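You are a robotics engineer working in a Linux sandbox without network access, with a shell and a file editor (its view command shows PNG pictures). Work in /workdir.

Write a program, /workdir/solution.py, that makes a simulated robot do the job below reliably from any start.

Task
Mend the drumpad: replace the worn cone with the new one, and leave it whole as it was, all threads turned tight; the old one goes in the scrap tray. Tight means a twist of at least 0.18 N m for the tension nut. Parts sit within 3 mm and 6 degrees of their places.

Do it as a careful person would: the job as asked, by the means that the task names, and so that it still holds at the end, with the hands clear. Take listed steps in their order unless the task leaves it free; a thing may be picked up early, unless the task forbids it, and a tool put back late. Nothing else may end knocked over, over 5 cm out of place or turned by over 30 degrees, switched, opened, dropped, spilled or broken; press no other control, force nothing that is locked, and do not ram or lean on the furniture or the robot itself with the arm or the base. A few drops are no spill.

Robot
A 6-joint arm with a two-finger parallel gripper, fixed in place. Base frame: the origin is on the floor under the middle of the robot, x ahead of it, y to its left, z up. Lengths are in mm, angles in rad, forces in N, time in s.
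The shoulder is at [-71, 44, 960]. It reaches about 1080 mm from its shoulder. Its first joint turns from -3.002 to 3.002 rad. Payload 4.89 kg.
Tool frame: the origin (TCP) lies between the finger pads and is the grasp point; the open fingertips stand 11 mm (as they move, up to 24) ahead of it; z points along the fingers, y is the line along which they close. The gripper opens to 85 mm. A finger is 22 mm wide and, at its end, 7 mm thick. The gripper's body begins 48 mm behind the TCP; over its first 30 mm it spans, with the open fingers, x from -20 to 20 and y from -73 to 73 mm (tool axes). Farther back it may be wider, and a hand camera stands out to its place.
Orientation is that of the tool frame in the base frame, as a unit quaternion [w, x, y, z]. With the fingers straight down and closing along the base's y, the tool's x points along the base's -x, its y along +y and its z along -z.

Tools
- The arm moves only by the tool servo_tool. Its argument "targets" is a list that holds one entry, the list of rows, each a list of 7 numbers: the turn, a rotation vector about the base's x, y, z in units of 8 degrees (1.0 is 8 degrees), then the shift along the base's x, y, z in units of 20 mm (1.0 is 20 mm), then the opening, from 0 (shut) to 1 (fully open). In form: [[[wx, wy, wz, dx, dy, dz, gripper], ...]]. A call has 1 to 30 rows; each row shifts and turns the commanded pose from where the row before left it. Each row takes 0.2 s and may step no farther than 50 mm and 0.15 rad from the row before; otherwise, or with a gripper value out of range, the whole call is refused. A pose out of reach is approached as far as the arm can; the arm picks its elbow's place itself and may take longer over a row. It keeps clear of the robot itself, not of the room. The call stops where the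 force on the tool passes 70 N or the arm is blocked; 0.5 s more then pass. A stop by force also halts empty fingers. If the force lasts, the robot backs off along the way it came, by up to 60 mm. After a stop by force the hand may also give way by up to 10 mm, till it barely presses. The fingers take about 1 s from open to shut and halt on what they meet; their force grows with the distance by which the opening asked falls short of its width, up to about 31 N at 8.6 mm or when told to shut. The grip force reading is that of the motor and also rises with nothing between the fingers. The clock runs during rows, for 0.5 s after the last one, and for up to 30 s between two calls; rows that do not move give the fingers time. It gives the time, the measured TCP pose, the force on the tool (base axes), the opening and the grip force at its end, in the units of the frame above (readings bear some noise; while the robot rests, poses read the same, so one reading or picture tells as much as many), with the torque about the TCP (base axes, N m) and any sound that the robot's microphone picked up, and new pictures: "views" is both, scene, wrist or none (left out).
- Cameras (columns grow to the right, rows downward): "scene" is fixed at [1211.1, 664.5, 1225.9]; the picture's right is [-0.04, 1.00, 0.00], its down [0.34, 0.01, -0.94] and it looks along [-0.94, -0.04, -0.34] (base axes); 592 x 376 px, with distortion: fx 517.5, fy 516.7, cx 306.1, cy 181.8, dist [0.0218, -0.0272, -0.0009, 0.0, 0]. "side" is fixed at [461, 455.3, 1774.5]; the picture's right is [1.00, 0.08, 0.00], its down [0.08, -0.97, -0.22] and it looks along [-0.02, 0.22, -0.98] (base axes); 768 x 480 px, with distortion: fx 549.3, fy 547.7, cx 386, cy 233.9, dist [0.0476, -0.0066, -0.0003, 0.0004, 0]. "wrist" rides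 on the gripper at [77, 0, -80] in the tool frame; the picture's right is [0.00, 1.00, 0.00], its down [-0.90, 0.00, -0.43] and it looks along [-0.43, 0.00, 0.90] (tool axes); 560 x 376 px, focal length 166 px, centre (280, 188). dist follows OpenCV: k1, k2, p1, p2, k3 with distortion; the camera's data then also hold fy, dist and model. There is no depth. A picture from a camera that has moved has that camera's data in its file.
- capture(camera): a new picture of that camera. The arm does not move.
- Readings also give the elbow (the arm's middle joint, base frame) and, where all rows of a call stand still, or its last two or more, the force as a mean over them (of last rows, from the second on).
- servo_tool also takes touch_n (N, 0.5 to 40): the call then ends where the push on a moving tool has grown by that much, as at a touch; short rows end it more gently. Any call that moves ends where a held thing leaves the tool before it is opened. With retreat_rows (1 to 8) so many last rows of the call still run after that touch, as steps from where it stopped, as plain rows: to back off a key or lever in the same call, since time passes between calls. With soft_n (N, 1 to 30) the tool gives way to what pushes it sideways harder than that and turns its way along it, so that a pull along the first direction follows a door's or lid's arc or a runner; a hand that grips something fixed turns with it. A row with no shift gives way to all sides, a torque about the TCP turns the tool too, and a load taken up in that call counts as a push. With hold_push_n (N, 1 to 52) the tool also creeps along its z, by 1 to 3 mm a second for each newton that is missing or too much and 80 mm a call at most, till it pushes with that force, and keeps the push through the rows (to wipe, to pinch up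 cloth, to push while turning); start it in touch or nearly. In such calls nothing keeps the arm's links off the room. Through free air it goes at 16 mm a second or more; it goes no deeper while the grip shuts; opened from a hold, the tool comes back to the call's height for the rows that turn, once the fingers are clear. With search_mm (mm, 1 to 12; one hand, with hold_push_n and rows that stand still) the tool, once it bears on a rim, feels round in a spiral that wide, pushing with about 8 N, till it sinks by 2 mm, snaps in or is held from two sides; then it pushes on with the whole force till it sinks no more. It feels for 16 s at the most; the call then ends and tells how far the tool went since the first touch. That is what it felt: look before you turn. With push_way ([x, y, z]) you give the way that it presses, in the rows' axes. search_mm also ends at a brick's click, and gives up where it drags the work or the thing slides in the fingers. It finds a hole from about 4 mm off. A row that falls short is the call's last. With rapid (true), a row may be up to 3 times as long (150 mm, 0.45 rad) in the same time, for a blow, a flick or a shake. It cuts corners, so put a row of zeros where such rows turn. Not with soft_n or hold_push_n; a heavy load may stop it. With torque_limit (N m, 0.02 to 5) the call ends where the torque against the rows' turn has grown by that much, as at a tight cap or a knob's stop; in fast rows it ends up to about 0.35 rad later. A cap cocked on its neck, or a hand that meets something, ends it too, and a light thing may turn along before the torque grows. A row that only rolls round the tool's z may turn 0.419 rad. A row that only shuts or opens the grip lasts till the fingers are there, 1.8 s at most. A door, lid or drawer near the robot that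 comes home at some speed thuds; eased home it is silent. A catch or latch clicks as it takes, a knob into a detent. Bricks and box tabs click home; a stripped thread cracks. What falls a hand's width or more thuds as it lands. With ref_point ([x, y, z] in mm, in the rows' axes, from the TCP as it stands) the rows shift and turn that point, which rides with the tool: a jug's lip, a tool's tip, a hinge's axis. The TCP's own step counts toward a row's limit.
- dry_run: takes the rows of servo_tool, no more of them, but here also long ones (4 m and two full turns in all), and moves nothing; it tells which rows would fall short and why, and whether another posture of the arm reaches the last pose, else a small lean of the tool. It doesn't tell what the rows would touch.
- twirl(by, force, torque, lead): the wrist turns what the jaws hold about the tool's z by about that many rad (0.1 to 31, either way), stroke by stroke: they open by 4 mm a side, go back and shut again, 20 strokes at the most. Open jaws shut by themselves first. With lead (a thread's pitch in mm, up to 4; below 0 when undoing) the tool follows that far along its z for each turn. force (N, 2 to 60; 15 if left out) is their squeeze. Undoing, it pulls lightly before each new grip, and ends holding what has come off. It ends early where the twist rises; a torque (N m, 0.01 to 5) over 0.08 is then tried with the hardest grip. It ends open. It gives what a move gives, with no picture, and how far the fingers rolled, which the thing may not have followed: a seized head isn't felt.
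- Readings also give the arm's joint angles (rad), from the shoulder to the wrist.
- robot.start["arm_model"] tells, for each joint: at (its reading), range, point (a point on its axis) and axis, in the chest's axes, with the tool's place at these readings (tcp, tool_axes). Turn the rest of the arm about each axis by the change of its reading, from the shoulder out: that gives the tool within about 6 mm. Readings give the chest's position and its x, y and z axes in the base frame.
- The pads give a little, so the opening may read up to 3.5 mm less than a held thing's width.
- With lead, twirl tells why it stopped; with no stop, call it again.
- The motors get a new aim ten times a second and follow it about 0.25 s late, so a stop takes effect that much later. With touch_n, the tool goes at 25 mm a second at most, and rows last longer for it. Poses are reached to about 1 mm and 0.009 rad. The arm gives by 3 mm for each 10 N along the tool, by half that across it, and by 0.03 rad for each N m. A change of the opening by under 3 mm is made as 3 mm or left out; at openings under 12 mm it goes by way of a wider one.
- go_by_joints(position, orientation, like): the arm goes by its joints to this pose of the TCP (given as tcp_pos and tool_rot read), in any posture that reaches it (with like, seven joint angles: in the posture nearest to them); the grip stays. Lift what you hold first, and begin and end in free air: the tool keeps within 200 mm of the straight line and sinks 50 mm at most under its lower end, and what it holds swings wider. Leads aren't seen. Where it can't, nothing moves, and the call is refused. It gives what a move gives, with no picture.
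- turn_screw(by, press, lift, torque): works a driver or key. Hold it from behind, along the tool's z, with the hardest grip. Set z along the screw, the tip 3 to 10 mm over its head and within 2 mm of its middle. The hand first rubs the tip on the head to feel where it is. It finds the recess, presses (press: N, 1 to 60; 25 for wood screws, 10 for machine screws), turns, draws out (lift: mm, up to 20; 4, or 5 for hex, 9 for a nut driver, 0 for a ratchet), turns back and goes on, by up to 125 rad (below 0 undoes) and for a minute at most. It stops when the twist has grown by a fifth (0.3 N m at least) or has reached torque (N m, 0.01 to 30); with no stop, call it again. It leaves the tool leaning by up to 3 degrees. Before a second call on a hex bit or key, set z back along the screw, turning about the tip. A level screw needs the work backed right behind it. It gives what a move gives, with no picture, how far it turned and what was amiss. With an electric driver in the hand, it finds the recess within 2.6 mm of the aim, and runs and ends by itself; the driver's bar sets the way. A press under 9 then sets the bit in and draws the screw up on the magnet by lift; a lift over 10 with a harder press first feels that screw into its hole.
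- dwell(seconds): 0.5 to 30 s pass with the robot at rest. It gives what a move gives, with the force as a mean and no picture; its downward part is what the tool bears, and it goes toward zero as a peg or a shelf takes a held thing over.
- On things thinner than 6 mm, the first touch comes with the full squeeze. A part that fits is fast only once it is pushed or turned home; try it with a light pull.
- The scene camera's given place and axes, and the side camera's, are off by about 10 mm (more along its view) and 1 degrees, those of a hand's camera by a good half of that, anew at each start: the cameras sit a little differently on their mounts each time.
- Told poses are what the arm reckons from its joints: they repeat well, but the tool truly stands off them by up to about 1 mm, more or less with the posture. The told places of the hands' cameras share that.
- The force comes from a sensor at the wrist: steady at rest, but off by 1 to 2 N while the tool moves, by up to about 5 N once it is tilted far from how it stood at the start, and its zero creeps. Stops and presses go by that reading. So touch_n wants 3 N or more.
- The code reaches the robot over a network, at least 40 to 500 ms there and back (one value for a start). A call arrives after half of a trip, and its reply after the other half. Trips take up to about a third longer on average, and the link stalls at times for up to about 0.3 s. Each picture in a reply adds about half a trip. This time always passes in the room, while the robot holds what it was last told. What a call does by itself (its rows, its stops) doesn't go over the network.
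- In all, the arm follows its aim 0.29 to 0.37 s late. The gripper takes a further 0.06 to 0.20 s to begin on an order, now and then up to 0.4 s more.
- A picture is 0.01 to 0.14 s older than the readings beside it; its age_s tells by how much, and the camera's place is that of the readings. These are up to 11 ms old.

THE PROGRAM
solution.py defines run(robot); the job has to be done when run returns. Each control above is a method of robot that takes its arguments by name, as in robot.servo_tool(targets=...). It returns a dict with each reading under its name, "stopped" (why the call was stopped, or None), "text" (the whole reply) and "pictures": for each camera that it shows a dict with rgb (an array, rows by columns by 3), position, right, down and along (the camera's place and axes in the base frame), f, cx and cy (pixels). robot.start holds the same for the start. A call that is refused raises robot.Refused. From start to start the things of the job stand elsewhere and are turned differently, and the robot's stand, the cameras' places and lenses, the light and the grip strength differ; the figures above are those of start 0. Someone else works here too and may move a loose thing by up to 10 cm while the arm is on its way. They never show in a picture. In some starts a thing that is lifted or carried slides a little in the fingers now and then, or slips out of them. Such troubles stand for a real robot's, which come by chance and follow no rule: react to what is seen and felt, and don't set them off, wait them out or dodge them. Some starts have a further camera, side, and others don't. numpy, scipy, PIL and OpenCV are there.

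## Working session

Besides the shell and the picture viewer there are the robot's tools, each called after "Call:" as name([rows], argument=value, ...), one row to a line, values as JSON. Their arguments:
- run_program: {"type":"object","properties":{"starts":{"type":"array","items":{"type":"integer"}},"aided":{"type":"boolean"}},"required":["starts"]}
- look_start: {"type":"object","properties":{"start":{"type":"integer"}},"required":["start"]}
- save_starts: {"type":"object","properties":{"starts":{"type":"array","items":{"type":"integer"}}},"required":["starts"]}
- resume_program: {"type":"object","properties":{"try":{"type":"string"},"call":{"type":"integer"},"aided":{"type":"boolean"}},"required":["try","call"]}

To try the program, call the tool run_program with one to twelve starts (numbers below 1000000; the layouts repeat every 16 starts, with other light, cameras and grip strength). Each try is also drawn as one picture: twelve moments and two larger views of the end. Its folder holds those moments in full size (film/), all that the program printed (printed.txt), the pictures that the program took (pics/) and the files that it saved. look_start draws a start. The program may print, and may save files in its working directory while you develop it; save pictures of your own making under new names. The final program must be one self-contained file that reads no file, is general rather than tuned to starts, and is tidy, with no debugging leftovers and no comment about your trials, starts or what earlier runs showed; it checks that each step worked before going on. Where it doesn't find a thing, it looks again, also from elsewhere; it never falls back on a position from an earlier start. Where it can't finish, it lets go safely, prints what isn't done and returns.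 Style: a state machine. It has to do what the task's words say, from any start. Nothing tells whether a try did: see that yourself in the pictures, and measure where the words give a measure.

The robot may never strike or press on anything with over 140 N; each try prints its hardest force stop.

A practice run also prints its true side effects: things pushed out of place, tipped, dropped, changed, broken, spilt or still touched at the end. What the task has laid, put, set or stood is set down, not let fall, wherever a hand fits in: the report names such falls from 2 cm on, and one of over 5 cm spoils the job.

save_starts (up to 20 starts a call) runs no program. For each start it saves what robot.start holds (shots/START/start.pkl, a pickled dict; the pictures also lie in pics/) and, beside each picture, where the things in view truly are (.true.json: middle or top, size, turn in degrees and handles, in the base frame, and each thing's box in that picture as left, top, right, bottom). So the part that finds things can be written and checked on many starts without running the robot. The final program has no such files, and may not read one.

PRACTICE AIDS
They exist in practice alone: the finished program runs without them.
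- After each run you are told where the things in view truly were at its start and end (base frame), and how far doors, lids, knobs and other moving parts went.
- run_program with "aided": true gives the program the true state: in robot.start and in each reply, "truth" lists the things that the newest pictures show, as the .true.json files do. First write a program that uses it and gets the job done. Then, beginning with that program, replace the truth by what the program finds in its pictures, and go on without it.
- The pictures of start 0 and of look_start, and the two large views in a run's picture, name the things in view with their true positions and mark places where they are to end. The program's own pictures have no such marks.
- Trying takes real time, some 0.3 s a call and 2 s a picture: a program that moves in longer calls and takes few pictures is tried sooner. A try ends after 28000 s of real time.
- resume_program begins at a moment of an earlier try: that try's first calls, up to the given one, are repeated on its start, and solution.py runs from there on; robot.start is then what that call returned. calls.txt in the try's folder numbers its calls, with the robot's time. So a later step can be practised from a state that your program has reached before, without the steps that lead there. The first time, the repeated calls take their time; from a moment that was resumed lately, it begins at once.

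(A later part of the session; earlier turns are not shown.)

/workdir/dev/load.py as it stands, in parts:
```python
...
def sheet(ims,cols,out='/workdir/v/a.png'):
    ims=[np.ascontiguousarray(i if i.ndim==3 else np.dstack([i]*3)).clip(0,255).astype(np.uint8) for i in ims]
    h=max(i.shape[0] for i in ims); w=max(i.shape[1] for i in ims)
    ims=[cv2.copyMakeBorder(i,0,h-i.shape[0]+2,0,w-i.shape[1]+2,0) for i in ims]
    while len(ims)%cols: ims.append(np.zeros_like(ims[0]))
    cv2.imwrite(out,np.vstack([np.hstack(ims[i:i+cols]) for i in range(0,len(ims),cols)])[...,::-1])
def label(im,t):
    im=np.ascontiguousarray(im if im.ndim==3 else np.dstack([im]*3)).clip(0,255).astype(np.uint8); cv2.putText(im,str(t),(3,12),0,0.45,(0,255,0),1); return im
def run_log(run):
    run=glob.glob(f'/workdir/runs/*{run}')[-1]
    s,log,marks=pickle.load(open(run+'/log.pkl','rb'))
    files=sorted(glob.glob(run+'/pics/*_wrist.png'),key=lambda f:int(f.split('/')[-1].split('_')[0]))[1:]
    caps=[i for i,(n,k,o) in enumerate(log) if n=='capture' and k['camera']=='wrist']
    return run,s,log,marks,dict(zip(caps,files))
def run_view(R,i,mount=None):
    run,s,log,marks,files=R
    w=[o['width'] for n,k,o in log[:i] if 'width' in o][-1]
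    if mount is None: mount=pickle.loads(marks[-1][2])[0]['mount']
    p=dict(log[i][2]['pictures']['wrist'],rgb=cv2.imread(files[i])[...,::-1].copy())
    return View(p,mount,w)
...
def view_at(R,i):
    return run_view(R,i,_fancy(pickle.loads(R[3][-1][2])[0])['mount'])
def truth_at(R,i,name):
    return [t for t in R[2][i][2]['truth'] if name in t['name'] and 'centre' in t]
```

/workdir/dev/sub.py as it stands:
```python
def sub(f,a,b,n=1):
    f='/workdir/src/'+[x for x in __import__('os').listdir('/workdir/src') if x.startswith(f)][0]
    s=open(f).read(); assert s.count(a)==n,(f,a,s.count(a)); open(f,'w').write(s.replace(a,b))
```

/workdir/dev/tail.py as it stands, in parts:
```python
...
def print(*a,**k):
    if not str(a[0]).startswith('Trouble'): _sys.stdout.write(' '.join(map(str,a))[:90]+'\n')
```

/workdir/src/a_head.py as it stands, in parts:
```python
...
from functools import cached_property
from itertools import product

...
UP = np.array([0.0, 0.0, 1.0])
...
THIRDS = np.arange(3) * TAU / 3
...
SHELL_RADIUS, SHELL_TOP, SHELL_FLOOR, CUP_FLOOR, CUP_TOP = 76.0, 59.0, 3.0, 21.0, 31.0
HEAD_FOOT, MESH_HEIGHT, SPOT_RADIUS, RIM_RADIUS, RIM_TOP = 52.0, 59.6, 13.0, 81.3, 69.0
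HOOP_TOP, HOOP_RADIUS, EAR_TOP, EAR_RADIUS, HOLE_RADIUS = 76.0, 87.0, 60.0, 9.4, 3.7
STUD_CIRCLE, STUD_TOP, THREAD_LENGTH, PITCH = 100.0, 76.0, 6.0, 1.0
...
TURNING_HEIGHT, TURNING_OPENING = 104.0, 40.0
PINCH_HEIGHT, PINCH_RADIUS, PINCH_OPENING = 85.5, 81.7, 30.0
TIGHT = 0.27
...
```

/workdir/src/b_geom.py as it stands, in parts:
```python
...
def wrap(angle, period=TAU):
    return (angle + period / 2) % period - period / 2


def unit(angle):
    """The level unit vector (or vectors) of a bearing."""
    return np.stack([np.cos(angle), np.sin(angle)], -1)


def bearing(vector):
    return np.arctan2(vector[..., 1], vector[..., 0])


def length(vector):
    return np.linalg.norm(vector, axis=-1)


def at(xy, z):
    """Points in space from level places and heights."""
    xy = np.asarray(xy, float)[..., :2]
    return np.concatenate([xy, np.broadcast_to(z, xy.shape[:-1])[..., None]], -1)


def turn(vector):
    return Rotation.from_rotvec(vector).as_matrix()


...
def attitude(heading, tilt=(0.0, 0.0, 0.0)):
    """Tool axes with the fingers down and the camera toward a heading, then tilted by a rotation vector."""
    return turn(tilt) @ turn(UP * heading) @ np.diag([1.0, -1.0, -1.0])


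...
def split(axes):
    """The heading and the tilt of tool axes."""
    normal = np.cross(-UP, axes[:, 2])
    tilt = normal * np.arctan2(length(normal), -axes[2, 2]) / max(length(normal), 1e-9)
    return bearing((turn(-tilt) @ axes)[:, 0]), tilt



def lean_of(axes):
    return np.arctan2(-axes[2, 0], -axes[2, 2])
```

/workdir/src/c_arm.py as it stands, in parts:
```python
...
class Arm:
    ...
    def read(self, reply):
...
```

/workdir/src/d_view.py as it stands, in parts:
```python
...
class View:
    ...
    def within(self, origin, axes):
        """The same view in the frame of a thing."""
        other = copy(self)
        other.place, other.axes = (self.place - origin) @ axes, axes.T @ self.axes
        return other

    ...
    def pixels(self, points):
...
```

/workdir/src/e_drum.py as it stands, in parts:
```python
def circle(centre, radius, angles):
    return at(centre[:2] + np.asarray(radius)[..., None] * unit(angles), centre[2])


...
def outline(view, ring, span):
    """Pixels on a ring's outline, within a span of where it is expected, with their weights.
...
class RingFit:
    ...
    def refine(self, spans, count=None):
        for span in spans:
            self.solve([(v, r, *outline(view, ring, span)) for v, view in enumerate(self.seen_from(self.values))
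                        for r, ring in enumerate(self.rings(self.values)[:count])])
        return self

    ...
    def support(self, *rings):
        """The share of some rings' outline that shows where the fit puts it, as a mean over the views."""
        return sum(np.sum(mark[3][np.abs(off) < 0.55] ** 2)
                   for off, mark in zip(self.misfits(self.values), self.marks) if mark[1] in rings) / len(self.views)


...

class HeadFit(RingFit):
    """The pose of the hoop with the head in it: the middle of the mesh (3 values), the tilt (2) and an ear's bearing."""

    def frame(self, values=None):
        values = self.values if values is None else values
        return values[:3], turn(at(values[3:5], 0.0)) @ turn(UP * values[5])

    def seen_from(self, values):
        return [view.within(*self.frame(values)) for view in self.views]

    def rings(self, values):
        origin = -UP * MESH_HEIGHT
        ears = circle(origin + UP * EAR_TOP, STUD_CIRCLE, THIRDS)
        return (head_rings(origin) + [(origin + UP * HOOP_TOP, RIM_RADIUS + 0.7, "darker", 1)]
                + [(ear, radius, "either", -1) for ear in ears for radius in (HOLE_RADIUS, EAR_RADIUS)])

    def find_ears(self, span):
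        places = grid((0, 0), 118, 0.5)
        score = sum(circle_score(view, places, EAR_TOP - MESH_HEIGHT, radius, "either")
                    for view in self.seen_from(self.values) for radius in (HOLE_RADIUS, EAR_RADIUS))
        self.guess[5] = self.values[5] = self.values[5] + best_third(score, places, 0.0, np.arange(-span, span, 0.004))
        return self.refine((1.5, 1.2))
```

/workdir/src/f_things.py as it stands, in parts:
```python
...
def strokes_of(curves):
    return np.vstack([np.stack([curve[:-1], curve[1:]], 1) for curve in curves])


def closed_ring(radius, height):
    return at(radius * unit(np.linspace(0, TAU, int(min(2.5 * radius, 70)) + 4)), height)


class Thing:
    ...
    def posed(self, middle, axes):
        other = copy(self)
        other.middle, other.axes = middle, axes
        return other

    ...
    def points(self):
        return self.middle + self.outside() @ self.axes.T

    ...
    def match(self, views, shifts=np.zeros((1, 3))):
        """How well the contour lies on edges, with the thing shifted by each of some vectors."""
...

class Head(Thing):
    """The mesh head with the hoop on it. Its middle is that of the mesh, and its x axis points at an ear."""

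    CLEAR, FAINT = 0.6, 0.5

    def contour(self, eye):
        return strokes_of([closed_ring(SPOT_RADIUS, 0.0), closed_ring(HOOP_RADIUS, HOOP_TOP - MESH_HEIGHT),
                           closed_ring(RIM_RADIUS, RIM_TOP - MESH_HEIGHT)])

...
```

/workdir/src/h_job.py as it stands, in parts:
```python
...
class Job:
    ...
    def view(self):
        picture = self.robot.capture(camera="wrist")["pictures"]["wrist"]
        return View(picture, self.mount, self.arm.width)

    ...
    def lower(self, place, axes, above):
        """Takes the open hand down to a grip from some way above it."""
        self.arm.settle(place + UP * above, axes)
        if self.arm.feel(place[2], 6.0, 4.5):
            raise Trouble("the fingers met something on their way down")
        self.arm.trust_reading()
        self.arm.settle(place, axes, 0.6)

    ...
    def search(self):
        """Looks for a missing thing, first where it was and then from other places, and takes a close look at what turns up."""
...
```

```bash
cd /workdir && cat dev/tail.py dev/build.py dev/load.py dev/x_drop.py dev/r3.py dev/r1.py dev/n.py dev/calls.py; ls runs | tail -30
```

```text
# ---- development only
import pickle, traceback, io, sys as _sys
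np.set_printoptions(suppress=True, precision=3, linewidth=220)
class Recorder:
    def __init__(s, robot): s._r=robot; s.Refused=robot.Refused; s.start=robot.start; s.log=[]
    def __getattr__(s, name):
        f=getattr(s._r,name)
        def call(**k):
            o=f(**k)
            s.log.append((name,k,{a:(b if a!='pictures' else {c:{e:g for e,g in d.items() if e!='rgb'} for c,d in b.items()}) for a,b in o.items()}))
            return o
        return call
def _plain(o):
    if isinstance(o,(Thing,Bench)): return ('@obj',type(o).__name__,_plain(o.__dict__))
    if isinstance(o,dict): return {k:_plain(v) for k,v in o.items()}
    return o
def _fancy(o):
    if isinstance(o,tuple) and len(o)==3 and isinstance(o[0],str) and o[0]=='@obj':
        c=globals()[o[1]]; x=c.__new__(c); x.__dict__.update(_fancy(o[2])); return x
    if isinstance(o,dict): return {k:_fancy(v) for k,v in o.items()}
    return o
def snapshot(job):
    d={k:v for k,v in job.__dict__.items() if k not in ('robot','arm','first_view') and not callable(v)}
    return pickle.dumps((_plain(d),None,{k:v for k,v in job.arm.__dict__.items() if k not in('robot','reply')}))
def restore(job,blob):
    d,b,a=pickle.loads(blob); job.__dict__.update(_fancy(d)); job.arm.__dict__.update(a)
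RESUME=None
def HOOK(job): pass
def run(robot):
    rec=Recorder(robot); marks=[]; lines=[]
    if RESUME and 'arm_model' not in rec.start: rec.start=dict(rec.start,arm_model=RESUME[2])
    job=Job(rec)
    def note(*what):
        lines.append('%4.0f #%d '%(job.arm.reply['clock'],len(rec.log))+' '.join(str(np.round(w,3)) if not isinstance(w,(str,bool,np.bool_,type(None))) else str(w) for w in what))
    job.note=note
    if RESUME: restore(job,RESUME[1])
    HOOK(job)
    for name in STATES:
        def wrapped(name=name,f=getattr(job,name)):
            if name!='choose': marks.append((name,len(rec.log),snapshot(job))); note('>',name,job.errands[0][0] if job.errands else '')
            try: return f()
            except Trouble as e: note('!!',name,repr(e)); raise
            except Exception as e: note('!!!',name,traceback.format_exc()); raise
        setattr(job,name,wrapped)
    try:
        job.work(*RESUME[:1]) if RESUME else job.work()
    finally:
        pickle.dump((dict(rec.start,pictures={}),rec.log,marks),open('log.pkl','wb')); open('notes.txt','w').write('\n'.join(lines)+'\n')
def print(*a,**k):
    if not str(a[0]).startswith('Trouble'): _sys.stdout.write(' '.join(map(str,a))[:90]+'\n')
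import sys,glob,pickle,base64,re
# usage: build.py [final | resume RUN STATE [NTH]] [+extra.py]
src=''.join(open(f).read() for f in sorted(glob.glob('/workdir/src/*.py')))
args=[a for a in sys.argv[1:] if not a.startswith('+')]; extra=''.join(open(a[1:]).read() for a in sys.argv[1:] if a.startswith('+'))
if args[:1]==['final']:
    src=re.sub(r'\n *self\.note\(.*','',src); src=re.sub(r'\n    def note\(self.*\n.*\n','',src)
    open('/workdir/solution.py','w').write(src); sys.exit()
job=src[src.index('class Job'):]
states=sorted(set(re.findall(r'"(\w+)"',job))&set(re.findall(r'def (\w+)\(self\)',job)))
tail=open('/workdir/dev/tail.py').read()+'STATES=%r\n'%states
if args[:1]==['resume']:
    start,log,marks=pickle.load(open(f'/workdir/runs/{args[1]}/log.pkl','rb'))
    m=[m for m in marks if m[0]==args[2]][int(args[3]) if len(args)>3 else 0]
    n=sum(1 for l in open(f'/workdir/runs/{args[1]}/calls.txt') if l[:1].isdigit())-len(log)
    print('resume at call',m[1]+n)
    tail+='import base64\nRESUME=(%r,base64.b64decode(%r),%r)\n'%(m[0],base64.b64encode(m[2]),start['arm_model'])
open('/workdir/solution.py','w').write(src+tail+extra)
import glob,pickle,json,numpy as np,cv2,time
np.set_printoptions(suppress=True,precision=2,linewidth=200)
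for f in sorted(glob.glob('/workdir/src/*.py')): exec(compile(open(f).read(),f,'exec'))
def true_drum(truth):
    h=[t for t in truth if t['name']=='mesh head']
    if not h: return None
    c=np.array(h[0]['centre'][:2]); y=np.radians(h[0]['yaw'])
    return c,y
def start_truth(i):
    out=[]
    for f in glob.glob(f'/workdir/shots/{i}/pics/*.true.json'): out+=json.load(open(f))['things']
    return out
def pic_of(path):
    j=json.load(open(path.replace('.png','.json'))); 
    d={k:(np.array(v) if isinstance(v,list) else v) for k,v in j.items()}
    d['rgb']=cv2.imread(path)[...,::-1].copy(); return d
def sheet(ims,cols,out='/workdir/v/a.png'):
    ims=[np.ascontiguousarray(i if i.ndim==3 else np.dstack([i]*3)).clip(0,255).astype(np.uint8) for i in ims]
    h=max(i.shape[0] for i in ims); w=max(i.shape[1] for i in ims)
    ims=[cv2.copyMakeBorder(i,0,h-i.shape[0]+2,0,w-i.shape[1]+2,0) for i in ims]
    while len(ims)%cols: ims.append(np.zeros_like(ims[0]))
    cv2.imwrite(out,np.vstack([np.hstack(ims[i:i+cols]) for i in range(0,len(ims),cols)])[...,::-1])
def label(im,t):
    im=np.ascontiguousarray(im if im.ndim==3 else np.dstack([im]*3)).clip(0,255).astype(np.uint8); cv2.putText(im,str(t),(3,12),0,0.45,(0,255,0),1); return im
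def run_log(run):
    run=glob.glob(f'/workdir/runs/*{run}')[-1]
    s,log,marks=pickle.load(open(run+'/log.pkl','rb'))
    files=sorted(glob.glob(run+'/pics/*_wrist.png'),key=lambda f:int(f.split('/')[-1].split('_')[0]))[1:]
    caps=[i for i,(n,k,o) in enumerate(log) if n=='capture' and k['camera']=='wrist']
    return run,s,log,marks,dict(zip(caps,files))
def run_view(R,i,mount=None):
    run,s,log,marks,files=R
    w=[o['width'] for n,k,o in log[:i] if 'width' in o][-1]
    if mount is None: mount=pickle.loads(marks[-1][2])[0]['mount']
    p=dict(log[i][2]['pictures']['wrist'],rgb=cv2.imread(files[i])[...,::-1].copy())
    return View(p,mount,w)
def run_bench(R,n=-1):
    b=Bench.__new__(Bench); b.__dict__.update(pickle.loads(R[3][n][2])[1]); return b
def zoom(view,centre,curves=(),half=40,k=5):
    c=view.pixels(np.asarray(centre,float)); o=np.round(c-half).astype(int)
    M=np.array([[k,0,-o[0]*k+k/2-.5],[0,k,-o[1]*k+k/2-.5]],float)
    im=cv2.warpAffine(view.rgb,M,(2*half*k,2*half*k),flags=cv2.INTER_CUBIC).clip(0,255).astype(np.uint8)
    for pts,col in curves:
        for q in (view.pixels(pts)-o)*k+k/2-.5: cv2.circle(im,tuple(np.round(q).astype(int)),1,col,-1)
    return im
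exec(open('/workdir/dev/tail.py').read().split('RESUME=None')[0].replace('np.set_printoptions','dict'))
def run_job(R,call):
    m=[m for m in R[3] if m[1]<=call][-1]
    class Rr: pass
    r=Rr(); r.start=R[1]; j=Job(r); restore(j,m[2]); j.note=lambda *a:None; return j
def view_at(R,i):
    return run_view(R,i,_fancy(pickle.loads(R[3][-1][2])[0])['mount'])
def truth_at(R,i,name):
    return [t for t in R[2][i][2]['truth'] if name in t['name'] and 'centre' in t]

def HOOK(job):
    rng=np.random.default_rng(int(abs(job.arm.place.sum())*100)+7)
    arm=job.arm
    job.errands=[("new cone","t_squeeze")]*4+[("new cone","t_drop"),("new cone","t_put")]*2+[("second nut","put_aside")]+[("second nut","t_drop"),("second nut","t_put")]*5
    sq=list(rng.permutation([28.,25.,22.,16.]))+[24.]
    Cone.SQUEEZE=sq.pop(0)
    def truth(name):
        for n,k,o in job.robot.log[::-1]:
            if n=='capture': return [(t['centre'],t['tilt'],t['yaw']) for t in o['truth'] if t['name']==name and (t['centre'][2]<816 or name!='tension nut')]
    f0=job.found
    def found(t):
        job.note('   TRUTH',str(truth(t.name if 'nut' not in t.name else 'tension nut')),(t.middle[:2]-job.bench.centre)@job.bench.frame); return f0(t)
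    job.found=found
    def t_squeeze():
        L=job.robot.log; job.note('SQUEEZE',Cone.SQUEEZE,str([(o['width'],o['finger_force'],bool(o['stopped'])) for n,k,o in L[-2:]])); arm.rest(); job.note('   then',arm.width,arm.squeeze)
        job.errands[0]=("new cone","put_aside"); Cone.SQUEEZE=sq.pop(0); return "put_aside"
    def t_put():
        job.errands[0]=(job.errands[0][0],"put_aside"); return "put_aside"
    def t_drop():
        b=job.bench
        while True:
            xy=b.beside(rng.uniform(-230,170),rng.uniform(-130,70))
            load=job.held.resting(b.point(xy),0.0,rng.uniform(0,TAU)); p,ax=job.hand_for(load)
            up=rng.uniform(35,60)+(60 if length(xy-b.centre)<135 else 0); p=p+UP*up
            if arm.reaches(p,ax,60) and job.clear(p,ax) and (job.held.name!='new cone' or length(xy-b.centre)>135): break
        job.travel(p,ax); t=rng.uniform(0.3,0.7); h=split(ax)[0]; ax2=leaning(h,lean_of(ax)-t)
        if job.clear(p,ax2) and arm.reaches(p,ax2,30): arm.move(p,ax2)
        job.note('DROP',(xy-b.centre)@b.frame,up); arm.grip(50.); del job.errands[0]
        return "recover"
    job.t_squeeze,job.t_drop,job.t_put=t_squeeze,t_drop,t_put
    c0=job.choose
    def choose():
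        if not job.errands and not job.missing: return "withdraw"
        return c0()
    job.choose=choose
src_=open('/workdir/dev/r1.py').read(); exec(src_[:src_.index('for RO,RI')])
class HoopFit(HeadFit):
    def rings(self, values):
        origin = -UP * MESH_HEIGHT
        ears = circle(origin + UP * EAR_TOP, STUD_CIRCLE, THIRDS)
        return ([(origin + UP * z, r, k, s) for z,r,k,s in RG]
                + [(ear, radius, "either", -1) for ear in ears for radius in (HOLE_RADIUS, EAR_RADIUS)])
for RG in ([(76,82,'lighter',-1),(76,82,'darker',1),(76,87,'lighter',-1)],
           [(76,82,'lighter',-1),(76,82,'darker',1),(76,87,'either',-1),(76,87,'darker',1)],
           [(76,82,'lighter',-1),(76,82,'darker',1),(76,87,'either',-1),(76,87,'darker',1),(56,87,'lighter',1)]):
  res={}
  for run,i,kind,v,t,b in data:
    y=np.radians(t['yaw'])+np.pi/2; c=np.array(t['centre'],float)-at(11.2*unit(y),6.4)+UP*(b.table-740)
    if kind=='first': c=b.whole_head.middle; y=b.back
    if kind=='held head' and t['tilt']>1: continue
    f=HoopFit([v],[*c,0,0,y],[4,4,4,.06,.06,.05]).refine((2.5,1.5,1.2),len(RG)).find_ears(0.08)
    d=f.values-[*c,0,0,y]; w=unit(bearing(c-v.place)); F=np.array([w,[-w[1],w[0]]])
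    res.setdefault(kind,[]).append([*(F@d[:2]),d[2],*(F@d[3:5]*100),d[5]*100,f.support(0),f.support(*range(len(RG)))])
  print(len(RG))
  for k,r in res.items(): r=np.array(r); print('  ',k,len(r),'mean',r.mean(0),'sd',r.std(0)[:6],'minsup',r[:,-2:].min(0))
exec(open('/workdir/dev/load.py').read())
import re,sys
class HoopFit(HeadFit):
    def rings(self, values):
        origin = -UP * MESH_HEIGHT
        ears = circle(origin + UP * EAR_TOP, STUD_CIRCLE, THIRDS)
        return ([(origin + UP * HOOP_TOP, RO, "lighter", -1),(origin + UP * HOOP_TOP, RI, "darker", 1)]
                + [(ear, radius, "either", -1) for ear in ears for radius in (HOLE_RADIUS, EAR_RADIUS)])
data=[]
for run in sorted(glob.glob('/workdir/runs/018*')+glob.glob('/workdir/runs/016*')):
    R=run_log(run[-11:]); b=_fancy(pickle.loads(R[3][-1][2])[0])['bench']; first=True
    for l in open(run+'/notes.txt'):
        m=re.search(r'#(\d+) (head seen|held head|head seated)',l)
        if not m: continue
        i=int(m.group(1))-1; t=truth_at(R,i,'hoop')
        if not t or run[-3:] in('104','t98') and not first: continue
        t=t[0]; y=np.radians(t['yaw'])+np.pi/2
        kind='first' if first else m.group(2); first=False
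        data.append((run[-3:],i,kind,view_at(R,i),t,b))
for RO,RI in ((87,82),(86.8,82.2),(86.6,82.4)):
  res={}
  for run,i,kind,v,t,b in data:
    y=np.radians(t['yaw'])+np.pi/2; c=np.array(t['centre'],float)-at(11.2*unit(y),6.4)+UP*(b.table-740)
    if kind=='first': c=b.whole_head.middle; y=b.back
    if kind=='held head' and t['tilt']>1: continue
    f=HoopFit([v],[*c,0,0,y],[4,4,4,.06,.06,.05]).refine((4,2.5,1.5),2).find_ears(0.08)
    d=f.values-[*c,0,0,y]; w=unit(bearing(c-v.place)); F=np.array([w,[-w[1],w[0]]])
    res.setdefault(kind,[]).append([*(F@d[:2]),d[2],*(F@d[3:5]*100),d[5]*100,f.support(0,1)])
  print(RO,RI)
  for k,r in res.items(): r=np.array(r); print('  ',k,len(r),'mean',r.mean(0),'sd',r.std(0),'minsup %.2f'%r[:,-1].min())
import sys,glob,re
# n.py RUNGLOB REGEX [max] [from-regex]
for run in sorted(glob.glob(f'/workdir/runs/*{sys.argv[1]}')):
    L=open(run+'/notes.txt').read().split('\n')
    if len(sys.argv)>4:
        k=[i for i,l in enumerate(L) if re.search(sys.argv[4],l)]; L=L[k[0]:] if k else []
    L=[re.sub(r' +',' ',re.sub(r'^ *\d+ ','',l)).replace('[ ','[').replace(' ]',']').replace("Trouble(","")[:170] for l in L if re.search(sys.argv[2],l)]
    L=[re.sub(r'(\d\d\.\d)\d+',r'\1',l) for l in L]
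    print('==',run[-11:]); 
    if L: print('\n'.join(L[:int(sys.argv[3]) if len(sys.argv)>3 else 999]))
import pickle,sys,glob,numpy as np
run=glob.glob(f'/workdir/runs/*{sys.argv[1]}')[-1]
s,log,m=pickle.load(open(run+'/log.pkl','rb'))
a,b=int(sys.argv[2]),int(sys.argv[3])
for i in range(a,min(b,len(log))):
    n,k,o=log[i]
    if 'clock' not in o: print(i+1,n); continue
    r=np.array(k.get('targets',[[[0]*7]])[0]); 
    print(i+1,n[:5],len(r),'d',np.round(r[:,3:6].sum(0)*20,1).tolist(),'w',np.round(r[:,:3].sum(0)*np.radians(8),2).tolist(),'g%.0f'%(r[-1,6]*85),*[f'{a}={b}' for a,b in k.items() if a!='targets'],'|',o['clock'],o['tcp_pos'],'F',o['wrist_force'],'T',o['wrist_torque'][2],'w',o['width'],o['finger_force'],'q6 %.2f'%o['joint angles'][-1],(o['stopped'] or '')[:60],o.get('sound') or '')
if len(sys.argv)>4: print(log[int(sys.argv[4])-1][2]['text'], log[int(sys.argv[4])-1][2].keys())
015_start59
015_start60
015_start61
015_start62
016_start74
016_start79
017_start80
017_start81
017_start82
017_start83
017_start84
017_start85
017_start86
017_start87
017_start88
017_start89
017_start91
017_start93
018_start100
018_start101
018_start102
018_start103
018_start104
018_start105
018_start106
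018_start107
018_start96
018_start97
018_start98
018_start99
```

```bash
cd /workdir && python - <<'E'
import glob,re
for run in sorted(glob.glob('runs/01[78]*')):
    L=[l for l in open(run+'/notes.txt') if 'down head' in l]
    print(run[-3:], [ (float(re.findall(r'-?\d+\.\d*',l.split('[')[1])[2])) for l in L][:9], end=' | ')
E
echo; python dev/n.py 018_start98 'head|!!' 12 'take_head'; python dev/n.py 018_start104 'head|!!' 14 'cone top'; cat dev/plan.py | head -70
```

```text
t80 [] | t81 [] | t82 [] | t83 [] | t84 [] | t85 [] | t86 [] | t87 [] | t88 [] | t89 [] | t91 [] | t93 [] | 100 [-0.75, -0.575] | 101 [3.134, -0.327] | 102 [1.38, 10.703, 1.312, 21.79, 4.69, 23.106, 11.868, 22.079, 4.317] | 103 [-1.035, -1.424] | 104 [8.059] | 105 [-0.029, -0.985] | 106 [1.402, 9.75, 1.314, 8.274, 22.786, 20.843, 20.52, 22.798, 20.498] | 107 [1.334, -0.495] | t96 [3.217, -1.041] | t97 [-0.05, -0.109] | t98 [-9.43] | t99 [-0.958, -1.172] | 
== 018_start98
#120 > take_head head
#122 head seen [-0.132 0.209 0.516] -0.004 1.0 [1.819]
#132 held head [2.307 0.035 -7.667] [-0.113 -0.028 0.001] [-0.098 -0.03 0.03] 0.175 [0.395]
#132 !! take_head 'the head is not clearly seen in the hand')
#132 > recover head
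#134 > park_head head
#140 down head True [0.122 -0.321 -9.43] 5.6
#143 head seen [1.737 -7.067 -0.164] -0.121 0.0 [0.746]
#147 lead head [392.1 657.7 747.5] 0.028 0.227
#147 lead head [519.2 834.7 743.7] 0.02 0.014
#151 lead head [403.9 711.3 752.2] 0.011 0.261
#151 lead head [489.6 805.5 748.4] 0.021 0.111
== 18_start104
exec(open('/workdir/dev/load.py').read())
import sys
FOOT={0:170,1:163,2:156,3:184,4:175,5:168,6:149,7:135,8:161,9:168,10:138,11:157,12:165,13:129,14:150,15:177}
class R: pass
def make(i):
    s=pickle.load(open(f'/workdir/shots/{i}/start.pkl','rb')); T=start_truth(i)+start_truth(i+16)+start_truth(i+32); c,yaw=true_drum(T)
    for f in glob.glob(f'/workdir/runs/*_start{i}/views.pkl'):
        for v in pickle.load(open(f,'rb')): T+=v[4]
    r=R(); r.start=s; j=Job(r); b=j.bench=Bench.__new__(Bench); j.note=lambda *a:None
    b.centre,b.table,b.back,b.foot,b.slant,b.left,b.front,b.right=c,740.,yaw+np.pi/2,FOOT[i],0.,295,200,378
    b.build()
    for t in (b.whole_head,b.in_cup(Cone('worn cone','ochre')),*(b.on_stud(n,0.) for n in NUTS)): b.put(t)
    t=[t for t in T if t['name']=='scrap tray'][0]; b.put(Tray('tray',b.point(np.array((t.get('centre') or t['top'])[:2])),np.radians(t['yaw'])))
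    b.put(Cone('new cone','blue').resting(b.point(np.array([t for t in T if t['name']=='new cone'][0]['centre'][:2]))))
    return j
def put_hand(j,p,ax):
    a=j.arm; a.place=a.aim=np.array(p); a.axes=a.aim_axes=ax; a.wrist=a.wrist_for(p,ax)
def fake(j):
    j.tops=[]
    def follow(poses):
        j.tops.append(max(p[2] for p,a in poses)-740)
        for p,ax in poses:
            if j.arm.reach_left(p,ax)<1 or abs(j.arm.wrist_for(p,ax))>3: print('   !! bad pose',j.arm.reach_left(p,ax),j.arm.wrist_for(p,ax)); break
        put_hand(j,*poses[-1])
    j.arm.follow=follow; j.arm.holds=lambda:True
def take(j,name,lean=None):
    m,p,ax,pc=max(j.grips(j.bench.things[name],lean),key=lambda g:g[0]); j.arm.opening=j.arm.width=pc.OPENING
    j.travel(p+UP*30,ax); put_hand(j,p,ax); j.hold(pc); put_hand(j,p+UP*14,ax); j.arm.width=26; j.arm.opening=0
    return f'[{m:.0f} {lean_of(ax):.2f}]'
def drop(j,load,rest=None,above=28):
    j.carry(load,above); p,ax=j.hand_for(load); put_hand(j,p+UP*45,ax); j.held=None; j.bench.put(rest or load); return f'^{j.tops[-1]:.0f}'
def draw(j,label_,hands=()):
    b=j.bench
    im=np.full((330,470,3),255,np.uint8); px=lambda p:tuple(np.round(((np.asarray(p)[:2]-b.centre)@b.frame*(1,-1)+(310,200))*0.72).astype(int))
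    cv2.rectangle(im,(11,int((200-b.foot)*.72)),(500,288),(0,0,0))
    for n,P in b.posts.items():
        for q in P: cv2.circle(im,px(q),int(q[2]*.72),{'tr':(255,0,0),'ne':(0,0,255)}.get(n[:2],(90,90,90)),1)
    for (p,ax),o in hands:
        for q in p+hand_points(o)@ax.T:
            if q[2]<p[2]+100: cv2.circle(im,px(q),1,(0,160,0),-1)
    return label(im,label_)
def to_parked(j):
    b=j.bench; L=lambda p:np.round((p[:2]-b.centre)@b.frame); out=''
    for n in NUTS:
        st=j.stroke(n); p,ax=j.turning_pose(n,st[0],st[1]); put_hand(j,p,ax); j.hold(b.on_stud(n,6.)); put_hand(j,p+UP*16,ax); j.arm.width=26; j.arm.opening=0
        load,rest=j.spot_aside(); out+=f' {np.array(st)} {L(load.middle)}'+drop(j,load); j.done()
    j.done()
    while j.make_room()=='choose':
        n=j.errands[0][0]; out+=' CLEAR '+n+take(j,n); load,rest=j.spot_aside(); out+=f'{L(load.middle)}'+drop(j,load); j.done()
    j.pinch=j.best_pinch(b.whole_head); p,ax=b.whole_head.pinch_pose(j.pinch); put_hand(j,p,ax); j.hold(b.whole_head); put_hand(j,p+UP*42,ax); j.arm.width=10
    h=j.plan_head(); out+=f'\n    head {L(h.middle)} {np.degrees(wrap(h.way-b.back)):.0f} {j.pinch}'+drop(j,h); j.done()
    return out
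if __name__=='__main__':
  ims=[]
  for i in range(16):
    t0=time.time(); j=make(i); b=j.bench; fake(j); out=f'{i}:'
    try:
        out+=to_parked(j); h=b.things['head']
        ims.append(draw(j,i,[(h.pinch_pose(j.pinch),30)]))
        out+=' worn'+take(j,'worn cone')+drop(j,j.upright_at(b.things['tray'].middle+UP*4),above=60)
        out+=' new'+take(j,'new cone')+drop(j,j.upright_at(b.point(b.centre,21),('cup',)),above=40)
        j.pinch=j.best_pinch(h); p,ax=h.pinch_pose(j.pinch); j.travel(p+UP*24,ax); put_hand(j,p,ax); j.hold(h); put_hand(j,p+UP*42,ax); j.arm.width=10; j.arm.opening=0; out+=f' {j.pinch}'+drop(j,b.whole_head,above=42)
        for n in NUTS[::-1]:
            out+=' '+take(j,n,j.stroke(n)[0]); lean=round(lean_of(j.hand_for(j.held)[1]),2); lean,lo,hi=j.stroke(n,(lean,)); ld=b.on_stud(n,6.); ld=ld.posed(ld.middle,j.turning_pose(n,lean,lo)[1]@j.grasp[1]); out+=drop(j,ld,b.on_stud(n,0.),24); j.turns[n]=0
    except Trouble as e: out+=' TROUBLE '+str(e)
    print(out,'%.1fs'%(time.time()-t0))
  sheet(ims,4)
```

```bash
cd /workdir && cat > dev/q.py <<'E'
exec(open('/workdir/dev/load.py').read())
import re
ims=[]
for name,pat,k in (('018_start102','held head',4),('018_start106','held head',3),('018_start98','held head',0)):
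    R=run_log(name); L=[l for l in open(R[0]+'/notes.txt') if pat in l]
    i=int(re.search(r'#(\d+)',L[k]).group(1))-1; v=view_at(R,i); ims.append(label(v.rgb,name))
R=run_log('018_start98'); i=[i for i in R[4] if i>147][0]; ims.append(label(view_at(R,i).rgb,'98 search'))
sheet(ims,2)
E
python dev/q.py
```

```text
(no output)
```

View /workdir/v/a.png

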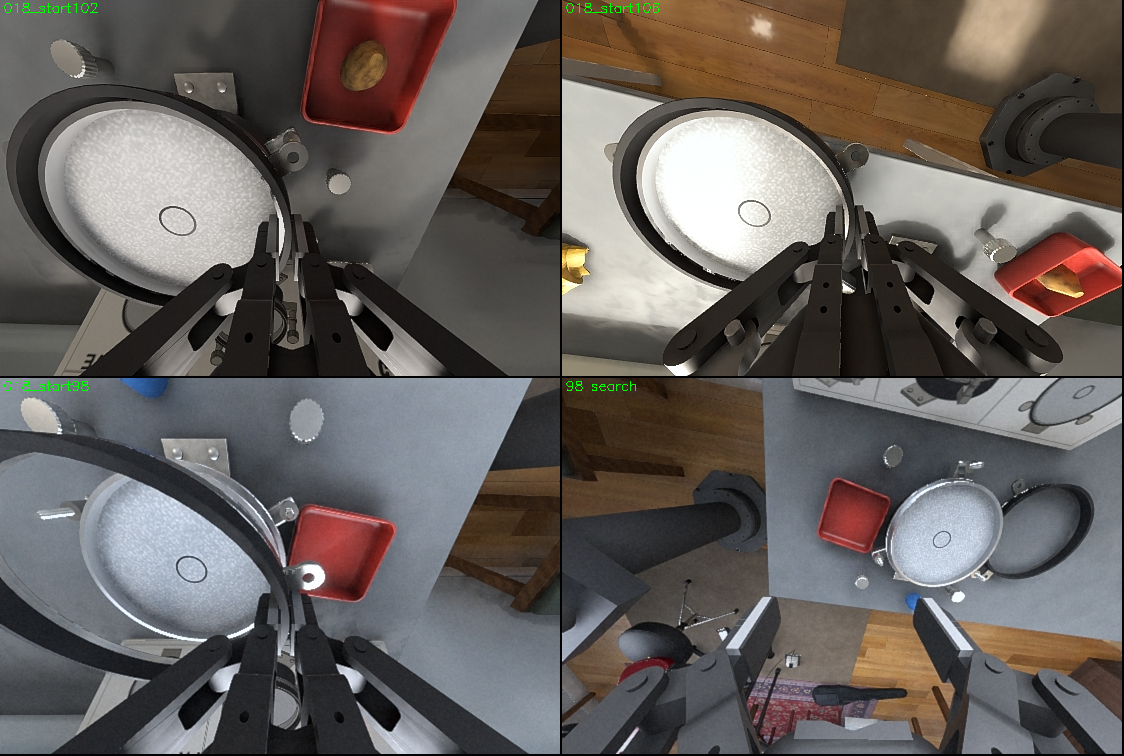

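```bash
cd /workdir && cp -r src src_v2 && cat > dev/q.py <<'E'
exec(open('/workdir/dev/load.py').read())
R=run_log('018_start98')
for i in (121,131,142): print(i,[(t['name'],t['centre'],t['tilt'],t['yaw']) for t in R[2][i][2]['truth'] if t['name'] in('hoop','mesh head','steel hoop') or 'hoop' in t['name']])
R=run_log('018_start102'); v=view_at(R,[i for i in R[4] if i>190][2]); 
R2=run_log('018_start98'); v2=view_at(R2,131)
a=cv2.resize(v.rgb[115:195,250:340],None,fx=5,fy=5,interpolation=cv2.INTER_CUBIC); b=cv2.resize(v2.rgb[160:240,260:350],None,fx=5,fy=5,interpolation=cv2.INTER_CUBIC)
sheet([a,b],2)
E
python dev/q.py; python dev/calls.py 018_start98 126 131; python dev/n.py 018_start104 'head|!!' 14 'take_head'
```

```text
121 [('mesh head', [400.0, 682.0, 800.0], 0, 45.0), ('drum hoop', [392.0, 690.0, 806.0], 0, 45.0)]
131 [('mesh head', [400.0, 682.0, 801.0], 0, 125.0), ('drum hoop', [395.0, 694.0, 850.0], 9, 28.0)]
142 [('mesh head', [400.0, 682.0, 800.0], 0, 125.0), ('drum hoop', [508.0, 835.0, 750.0], 0, 87.0)]
127 servo 4 d [0.0, 0.0, -15.9] w [0.0, 0.0, 0.0] g30 touch_n=6.0 | 325.5 [342.1, 624.1, 827.1] F [-0.4, -0.5, -0.3] T 0.0 w 29.5 0.0 q6 -1.41  
128 servo 1 d [-0.2, 0.3, -0.2] w [-0.0, 0.0, -0.0] g30 | 326.5 [341.5, 625.2, 826.1] F [-0.8, -0.3, -0.2] T 0.0 w 29.5 0.0 q6 -1.40  
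129 servo 1 d [0.1, -0.2, 0.2] w [-0.0, 0.0, -0.0] g30 | 327.4 [341.7, 625.1, 826.4] F [-1.3, -0.8, 0.2] T -0.03 w 29.5 0.0 q6 -1.41  
130 servo 1 d [0.0, 0.0, 0.0] w [0.0, 0.0, 0.0] g0 | 333.2 [341.7, 624.8, 826.3] F [-1.3, -2.0, -0.4] T -0.2 w 9.5 32.8 q6 -1.40  
131 servo 13 d [0.0, 0.0, 36.1] w [0.0, 0.0, 0.0] g0 touch_n=14.0 | 336.6 [341.7, 624.5, 863.0] F [-0.7, -0.6, 0.2] T -0.02 w 5.6 31.6 q6 -1.40  
== 18_start104
#129 > take_head head
#131 head seen [0.202 0.01 0.347] 0.001 1.0 [1.639]
#136 held head [-0.85 0.552 -3.092] [-0.057 -0.014 0.] [-0.02 0.029 0.08] 1.0 [1.178]
#138 held head [-0.249 0.122 0.01] [0. 0. 0.] [0.001 -0. -0.057] 1.0 [1.273]
#138 > park_head head
#141 down head True [-0.339 -0.132 8.059] 5.6
#144 head seen [2.342 -0.725 -0.215] 6.235 0.023 [0.732]
#148 lead head [580.3 779.9 749.8] 0.076 0.112
#148 lead head [574.7 786.9 748.7] 0.0 -1.0
#152 lead head [580.3 755.5 748.9] 0.006 0.781
#158 lead head [582.2 781.7 747.6] 0.011 0.096
#162 lead head [580.4 755.2 749.7] 0.008 1.0
#168 lead head [577.0 779.6 749.6] 0.052 0.113
#172 lead head [590.8 777.9 748.0] 0.046 0.165
```

View /workdir/v/a.png

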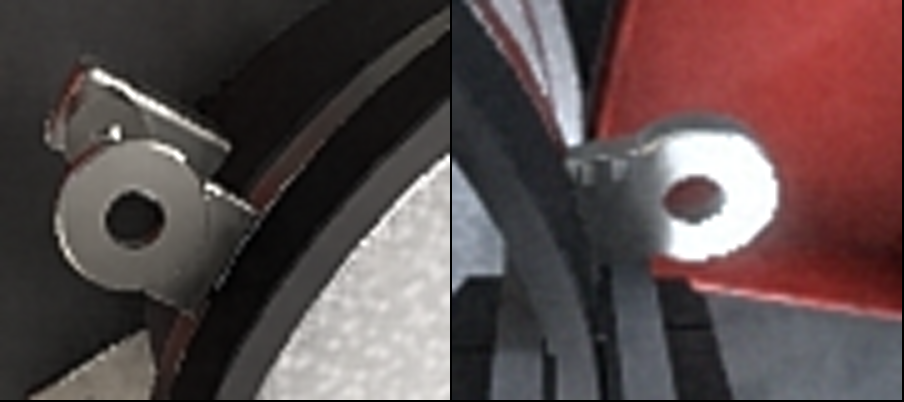

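```bash
cd /workdir && cat > dev/edit1.py <<'E'
exec(open('/workdir/dev/sub.py').read())
import re
def cut(f,start,end,new):
    p=glob.glob(f'/workdir/src/{f}*.py')[0]; s=open(p).read(); i=s.index(start); j=s.index(end,i) if end else len(s); open(p,'w').write(s[:i]+new+s[j:])
sub('a','from itertools import product','from itertools import cycle, product')
sub('a','HOOP_TOP, HOOP_RADIUS, EAR_TOP, EAR_RADIUS, HOLE_RADIUS = 76.0, 87.0, 60.0, 9.4, 3.7','HOOP_FOOT, HOOP_TOP, HOOP_BORE, HOOP_RADIUS = 56.0, 76.0, 82.0, 87.0\nEAR_TOP, EAR_RADIUS, HOLE_RADIUS = 60.0, 9.4, 3.7')
sub('a','HEAD_FOOT, MESH_HEIGHT, SPOT_RADIUS, RIM_RADIUS, RIM_TOP = 52.0, 59.6, 13.0, 81.3, 69.0','HEAD_FOOT, MESH_HEIGHT, SPOT_RADIUS, RIM_BORE, RIM_RADIUS, RIM_TOP = 52.0, 59.6, 13.0, 77.0, 81.3, 69.0')
sub('a','PINCH_HEIGHT, PINCH_RADIUS, PINCH_OPENING = 85.5, 81.7, 30.0','PINCH_HEIGHT, PINCH_OPENING = 84.2, 30.0')
sub('b','tilt\n\n\n\ndef lean_of','tilt\n\n\ndef lean_of')
cut('e','class HeadFit(RingFit)',None,'''class PoseFit(RingFit):
    """The pose of a thing that has rings in its own axes: its middle (3 values), its tilt (2) and its turn."""

    def __init__(self, own_rings, views, guess, spread):
        super().__init__(views, guess, spread)
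        self.own_rings = own_rings

    def frame(self, values):
        return values[:3], turn(at(values[3:5], 0.0)) @ turn(UP * values[5])

    def seen_from(self, values):
        return [view.within(*self.frame(values)) for view in self.views]

    def rings(self, values):
        return self.own_rings
''')
cut('f','class Head(Thing)',None,'''class Drumskin(Thing):
    """The head, the hoop or both. The middle is that of the mesh, and the x axis points at an ear.

    An outline gives height, radius, kind and side of a ring. The wall, between two radii, is where the fingers pinch.
    """

    def __init__(self, middle, axes):
        self.name, self.middle, self.axes = type(self).__name__.lower(), middle, axes

    @classmethod
    def level(cls, middle, way):
        return cls(middle, turn(UP * way))

    def own_ears(self):
        return at(STUD_CIRCLE * unit(self.EARS), EAR_TOP - MESH_HEIGHT)

    def own_rings(self):
        return ([(UP * (height - MESH_HEIGHT), *rest) for height, *rest in self.OUTLINES]
                + [(ear, radius, "either", -1) for ear in self.own_ears() for radius in (HOLE_RADIUS, EAR_RADIUS)])

    def contour(self, eye):
        return strokes_of([centre + closed_ring(radius, 0.0) @ turn(UP * bearing(eye)).T for centre, radius, _, _ in self.own_rings()])

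    def outside(self):
        mesh = closed_ring(45.0, 0.0)[::4] if self.MESH else np.empty((0, 3))
        return np.vstack([closed_ring(HOOP_RADIUS, self.FOOT - MESH_HEIGHT), mesh, self.own_ears() * 1.1 - UP * 4])

    def posts(self):
        rim, ears = (self.middle + own @ self.axes.T for own in (closed_ring(np.mean(self.WALL), self.TOP - MESH_HEIGHT), self.own_ears()))
        mesh = posts(self.middle[:2], RIM_BORE, self.middle[2])[:self.MESH]
        return np.vstack([posts(rim[:, :2], 6, rim[:, 2]), posts(ears[:, :2], 10, ears[:, 2]), mesh])

    def covers(self, thing):
        own = self.posts()
        return (cdist(thing.points()[:, :2], own[:, :2]) - own[:, 2]).min() < 3

    def sits_on(self, other):
        """Whether this is where another one is, but for a turn about the axis."""
        return length(self.middle - other.middle) < 3.2 and length(self.axes[:, 2] - other.axes[:, 2]) < 0.03

    def refined(self, views, spread, spans, count=None):
        way, tilt = split(self.axes @ np.diag([1.0, -1.0, -1.0]))
        fit = PoseFit(self.own_rings(), views, [*self.middle, *tilt[:2], way], spread).refine(spans, count)
        return self.posed(*fit.frame(fit.values)), fit.support(*range(len(self.OUTLINES)))

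    def fitted(self, views, spread, ear_span):
        """The pose that fits the outlines best, and how much of them shows there."""
        rough = self.refined(views, spread, (2.5, 1.5), len(self.OUTLINES))[0]
        changes = np.arange(-ear_span, ear_span, 0.008) if len(self.EARS) else [0.0]
        spun = max((rough.posed(rough.middle, rough.axes @ turn(UP * change)) for change in changes), key=lambda part: part.match(views)[0])
        return spun.refined(views, spread, (1.5, 1.2))

    def pinch_pose(self, pinch):
        """The pose of the hand that holds the wall beside an ear, with the camera over that ear."""
        third, side = pinch
        way = THIRDS[third] - side * np.pi / 6
        place = at(np.mean(self.WALL) * unit(way), PINCH_HEIGHT - MESH_HEIGHT)
        return self.middle + self.axes @ place, self.axes @ attitude(way + side * np.pi / 2)

    def fits_grip(self, width):
        return abs(width - np.ptp(self.WALL)) < 2.2


class Head(Drumskin):
    OUTLINES = ((MESH_HEIGHT, SPOT_RADIUS, "line", 0), (RIM_TOP, RIM_BORE, "either", -1), (RIM_TOP, RIM_RADIUS, "either", -1))
    FOOT, TOP, WALL, MESH, EARS = HEAD_FOOT, RIM_TOP, (RIM_BORE, RIM_RADIUS), True, THIRDS[:0]
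    CLEAR, FAINT = 0.6, 0.5


class Hoop(Drumskin):
    OUTLINES = ((HOOP_TOP, HOOP_BORE, "lighter", -1), (HOOP_TOP, HOOP_BORE, "darker", 1),
                (HOOP_TOP, HOOP_RADIUS, "either", -1), (HOOP_TOP, HOOP_RADIUS, "darker", 1))
    FOOT, TOP, WALL, MESH, EARS = HOOP_FOOT, HOOP_TOP, (HOOP_BORE, HOOP_RADIUS), False, THIRDS
    CLEAR, FAINT = 0.5, 0.5


class Stack(Hoop):
    """The head with the hoop on it."""

    FOOT, WALL, MESH = HEAD_FOOT, (RIM_BORE, HOOP_RADIUS), True
''')
for f in 'fg':
    p=glob.glob(f'/workdir/src/{f}*.py')[0]; s=open(p).read(); open(p,'w').write(s.replace('Drumskin','Round'))
E
cat dev/sub.py; python dev/edit1.py
cat > dev/r4.py <<'E'
exec(open('/workdir/dev/load.py').read())
import re
res={}
for run in sorted(glob.glob('/workdir/runs/018*')+glob.glob('/workdir/runs/016*')):
    R=run_log(run[-11:]); b=pickle.loads(R[3][-1][2])[0]; mount=b['mount']; b=b['bench'][2]; first=True
    for l in open(run+'/notes.txt'):
        m=re.search(r'#(\d+) (head seen|held head|head seated)',l)
        if not m: continue
        i=int(m.group(1))-1; t=truth_at(R,i,'hoop')
        if not t: continue
        t=t[0]; kind='first' if first else m.group(2); first=False
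        y=np.radians(t['yaw'])+np.pi/2; c=np.array(t['centre'],float)-at(11.2*unit(y),6.4)+UP*(b['table']-740)
        if kind=='first': c=at(b['centre'],b['table']+59.6); y=b['back']
        if t['tilt']>1: continue
        v=run_view(R,i,mount); t0=time.time()
        s,sup=Stack.level(c,y).fitted([v],[4,4,4,.06,.06,.05],0.35)
        res.setdefault(kind,[]).append([*(s.middle-c),s.tilt*100,wrap(s.way-y)*100,sup,s.match([v])[0],time.time()-t0])
        if abs(wrap(s.way-y))>0.025 or sup<0.6: print(run[-3:],i,kind,np.round(res[kind][-1],2))
for k,r in res.items(): r=np.array(r); print(k,len(r),'mean',r.mean(0),'sd',r.std(0),'min',r[:,5:7].min(0))
E
python dev/r4.py
```

```text
def sub(f,a,b,n=1):
    f='/workdir/src/'+[x for x in __import__('os').listdir('/workdir/src') if x.startswith(f)][0]
    s=open(f).read(); assert s.count(a)==n,(f,a,s.count(a)); open(f,'w').write(s.replace(a,b))Traceback (most recent call last):
  File "/workdir/dev/edit1.py", line 10, in <module>
    cut('e','class HeadFit(RingFit)',None,'''class PoseFit(RingFit):
    ~~~^^^^^^^^^^^^^^^^^^^^^^^^^^^^^^^^^^^^^^^^^^^^^^^^^^^^^^^^^^^^^
        """The pose of a thing that has rings in its own axes: its middle (3 values), its tilt (2) and its turn."""
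        ^^^^^^^^^^^^^^^^^^^^^^^^^^^^^^^^^^^^^^^^^^^^^^^^^^^^^^^^^^^^^^^^^^^^^^^^^^^^^^^^^^^^^^^^^^^^^^^^^^^^^^^^^^^
    ...<12 lines>...
            return self.own_rings
            ^^^^^^^^^^^^^^^^^^^^^
    ''')
    ^^^^
  File "/workdir/dev/edit1.py", line 4, in cut
    p=glob.glob(f'/workdir/src/{f}*.py')[0]; s=open(p).read(); i=s.index(start); j=s.index(end,i) if end else len(s); open(p,'w').write(s[:i]+new+s[j:])
      ^^^^
NameError: name 'glob' is not defined. Did you forget to import 'glob'?
Traceback (most recent call last):
  File "/workdir/dev/r4.py", line 16, in <module>
    s,sup=Stack.level(c,y).fitted([v],[4,4,4,.06,.06,.05],0.35)
          ^^^^^
NameError: name 'Stack' is not defined
```

```bash
cd /workdir && cat >> dev/sub.py <<'E'

def cut(f,start,end,new):
    p='/workdir/src/'+[x for x in __import__('os').listdir('/workdir/src') if x.startswith(f)][0]; s=open(p).read(); i=s.index(start); j=s.index(end,i) if end else len(s); open(p,'w').write(s[:i]+new+s[j:])
E
cp src_v2/*.py src/ && sed -i '2s/.*/import re,glob/' dev/edit1.py && python dev/edit1.py && python dev/r4.py
```

```text
t79 174 held head [ 0.5   0.23 -0.12  1.02 -0.48  0.51  2.66  0.16]
t79 176 held head [ 0.22  0.26 -0.09  0.91  1.47  0.35  2.16  0.17]
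t79 178 held head [ 0.66  0.32 -0.01  0.91  1.23  0.33  1.98  0.24]
102 122 held head [ 0.8  -0.12 -0.55  1.65 -0.06  0.55  2.07  0.18]
102 174 held head [ 0.31 -0.53 -1.15  2.13 -1.45  0.57  2.07  0.17]
102 176 held head [ 0.92 -0.12 -0.91  1.88  0.32  0.58  1.95  0.18]
103 198 held head [-0.42 -0.88  0.29  0.69 -1.    0.44  1.73  0.17]
107 184 held head [ 1.12  0.65 -0.23  0.26  0.12  0.59  1.97  0.17]
first 14 mean [ 0.17  0.08  0.39  0.29 -0.05  1.32  2.47  0.15] sd [0.26 0.21 0.3  0.16 0.32 0.07 0.21 0.01] min [1.12 2.11]
held head 71 mean [ 0.35 -0.08  0.27  1.35 -0.1   0.92  2.48  0.15] sd [0.51 0.71 0.61 0.69 0.69 0.2  0.3  0.02] min [0.33 1.73]
head seen 43 mean [0.39 0.01 0.49 0.37 0.09 1.32 2.59 0.14] sd [0.49 0.7  0.38 0.13 0.58 0.06 0.18 0.01] min [1.15 2.12]
head seated 16 mean [ 0.29 -0.41  0.5   0.57 -0.06  1.49  1.73  0.14] sd [0.46 0.55 0.35 0.29 0.64 0.11 0.2  0.01] min [1.28 1.39]
```

```bash
cd /workdir && cat > dev/q.py <<'E'
exec(open('/workdir/dev/load.py').read())
ims=[]
for run,i in (('016_start79',178),('018_start103',198)):
    R=run_log(run); b=pickle.loads(R[3][-1][2])[0]; v=run_view(R,i,b['mount']); b=b['bench'][2]; t=truth_at(R,i,'hoop')[0]
    y=np.radians(t['yaw'])+np.pi/2; c=np.array(t['centre'],float)-at(11.2*unit(y),6.4)+UP*(b['table']-740)
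    s,sup=Stack.level(c,y).fitted([v],[4,4,4,.06,.06,.05],0.35)
    w=v.within(s.middle,s.axes); im=np.clip((v.rgb/255)**0.5*255,0,255).astype(np.uint8); im=cv2.resize(im,None,fx=2,fy=2)
    for ring,col in zip(s.own_rings(),((255,0,0),(0,255,0),(0,0,255),(255,255,0))):
        for q in outline(w,ring,1.2)[0]: cv2.circle(im,tuple(np.round(q*2+.5).astype(int)),1,col,-1)
    cx=int(v.pixels(s.middle)[0]*2); ims.append(im[130:640,:640] if cx<560 else im[130:640,480:])
sheet(ims,2)
E
python dev/q.py
```

```text
(no output)
```

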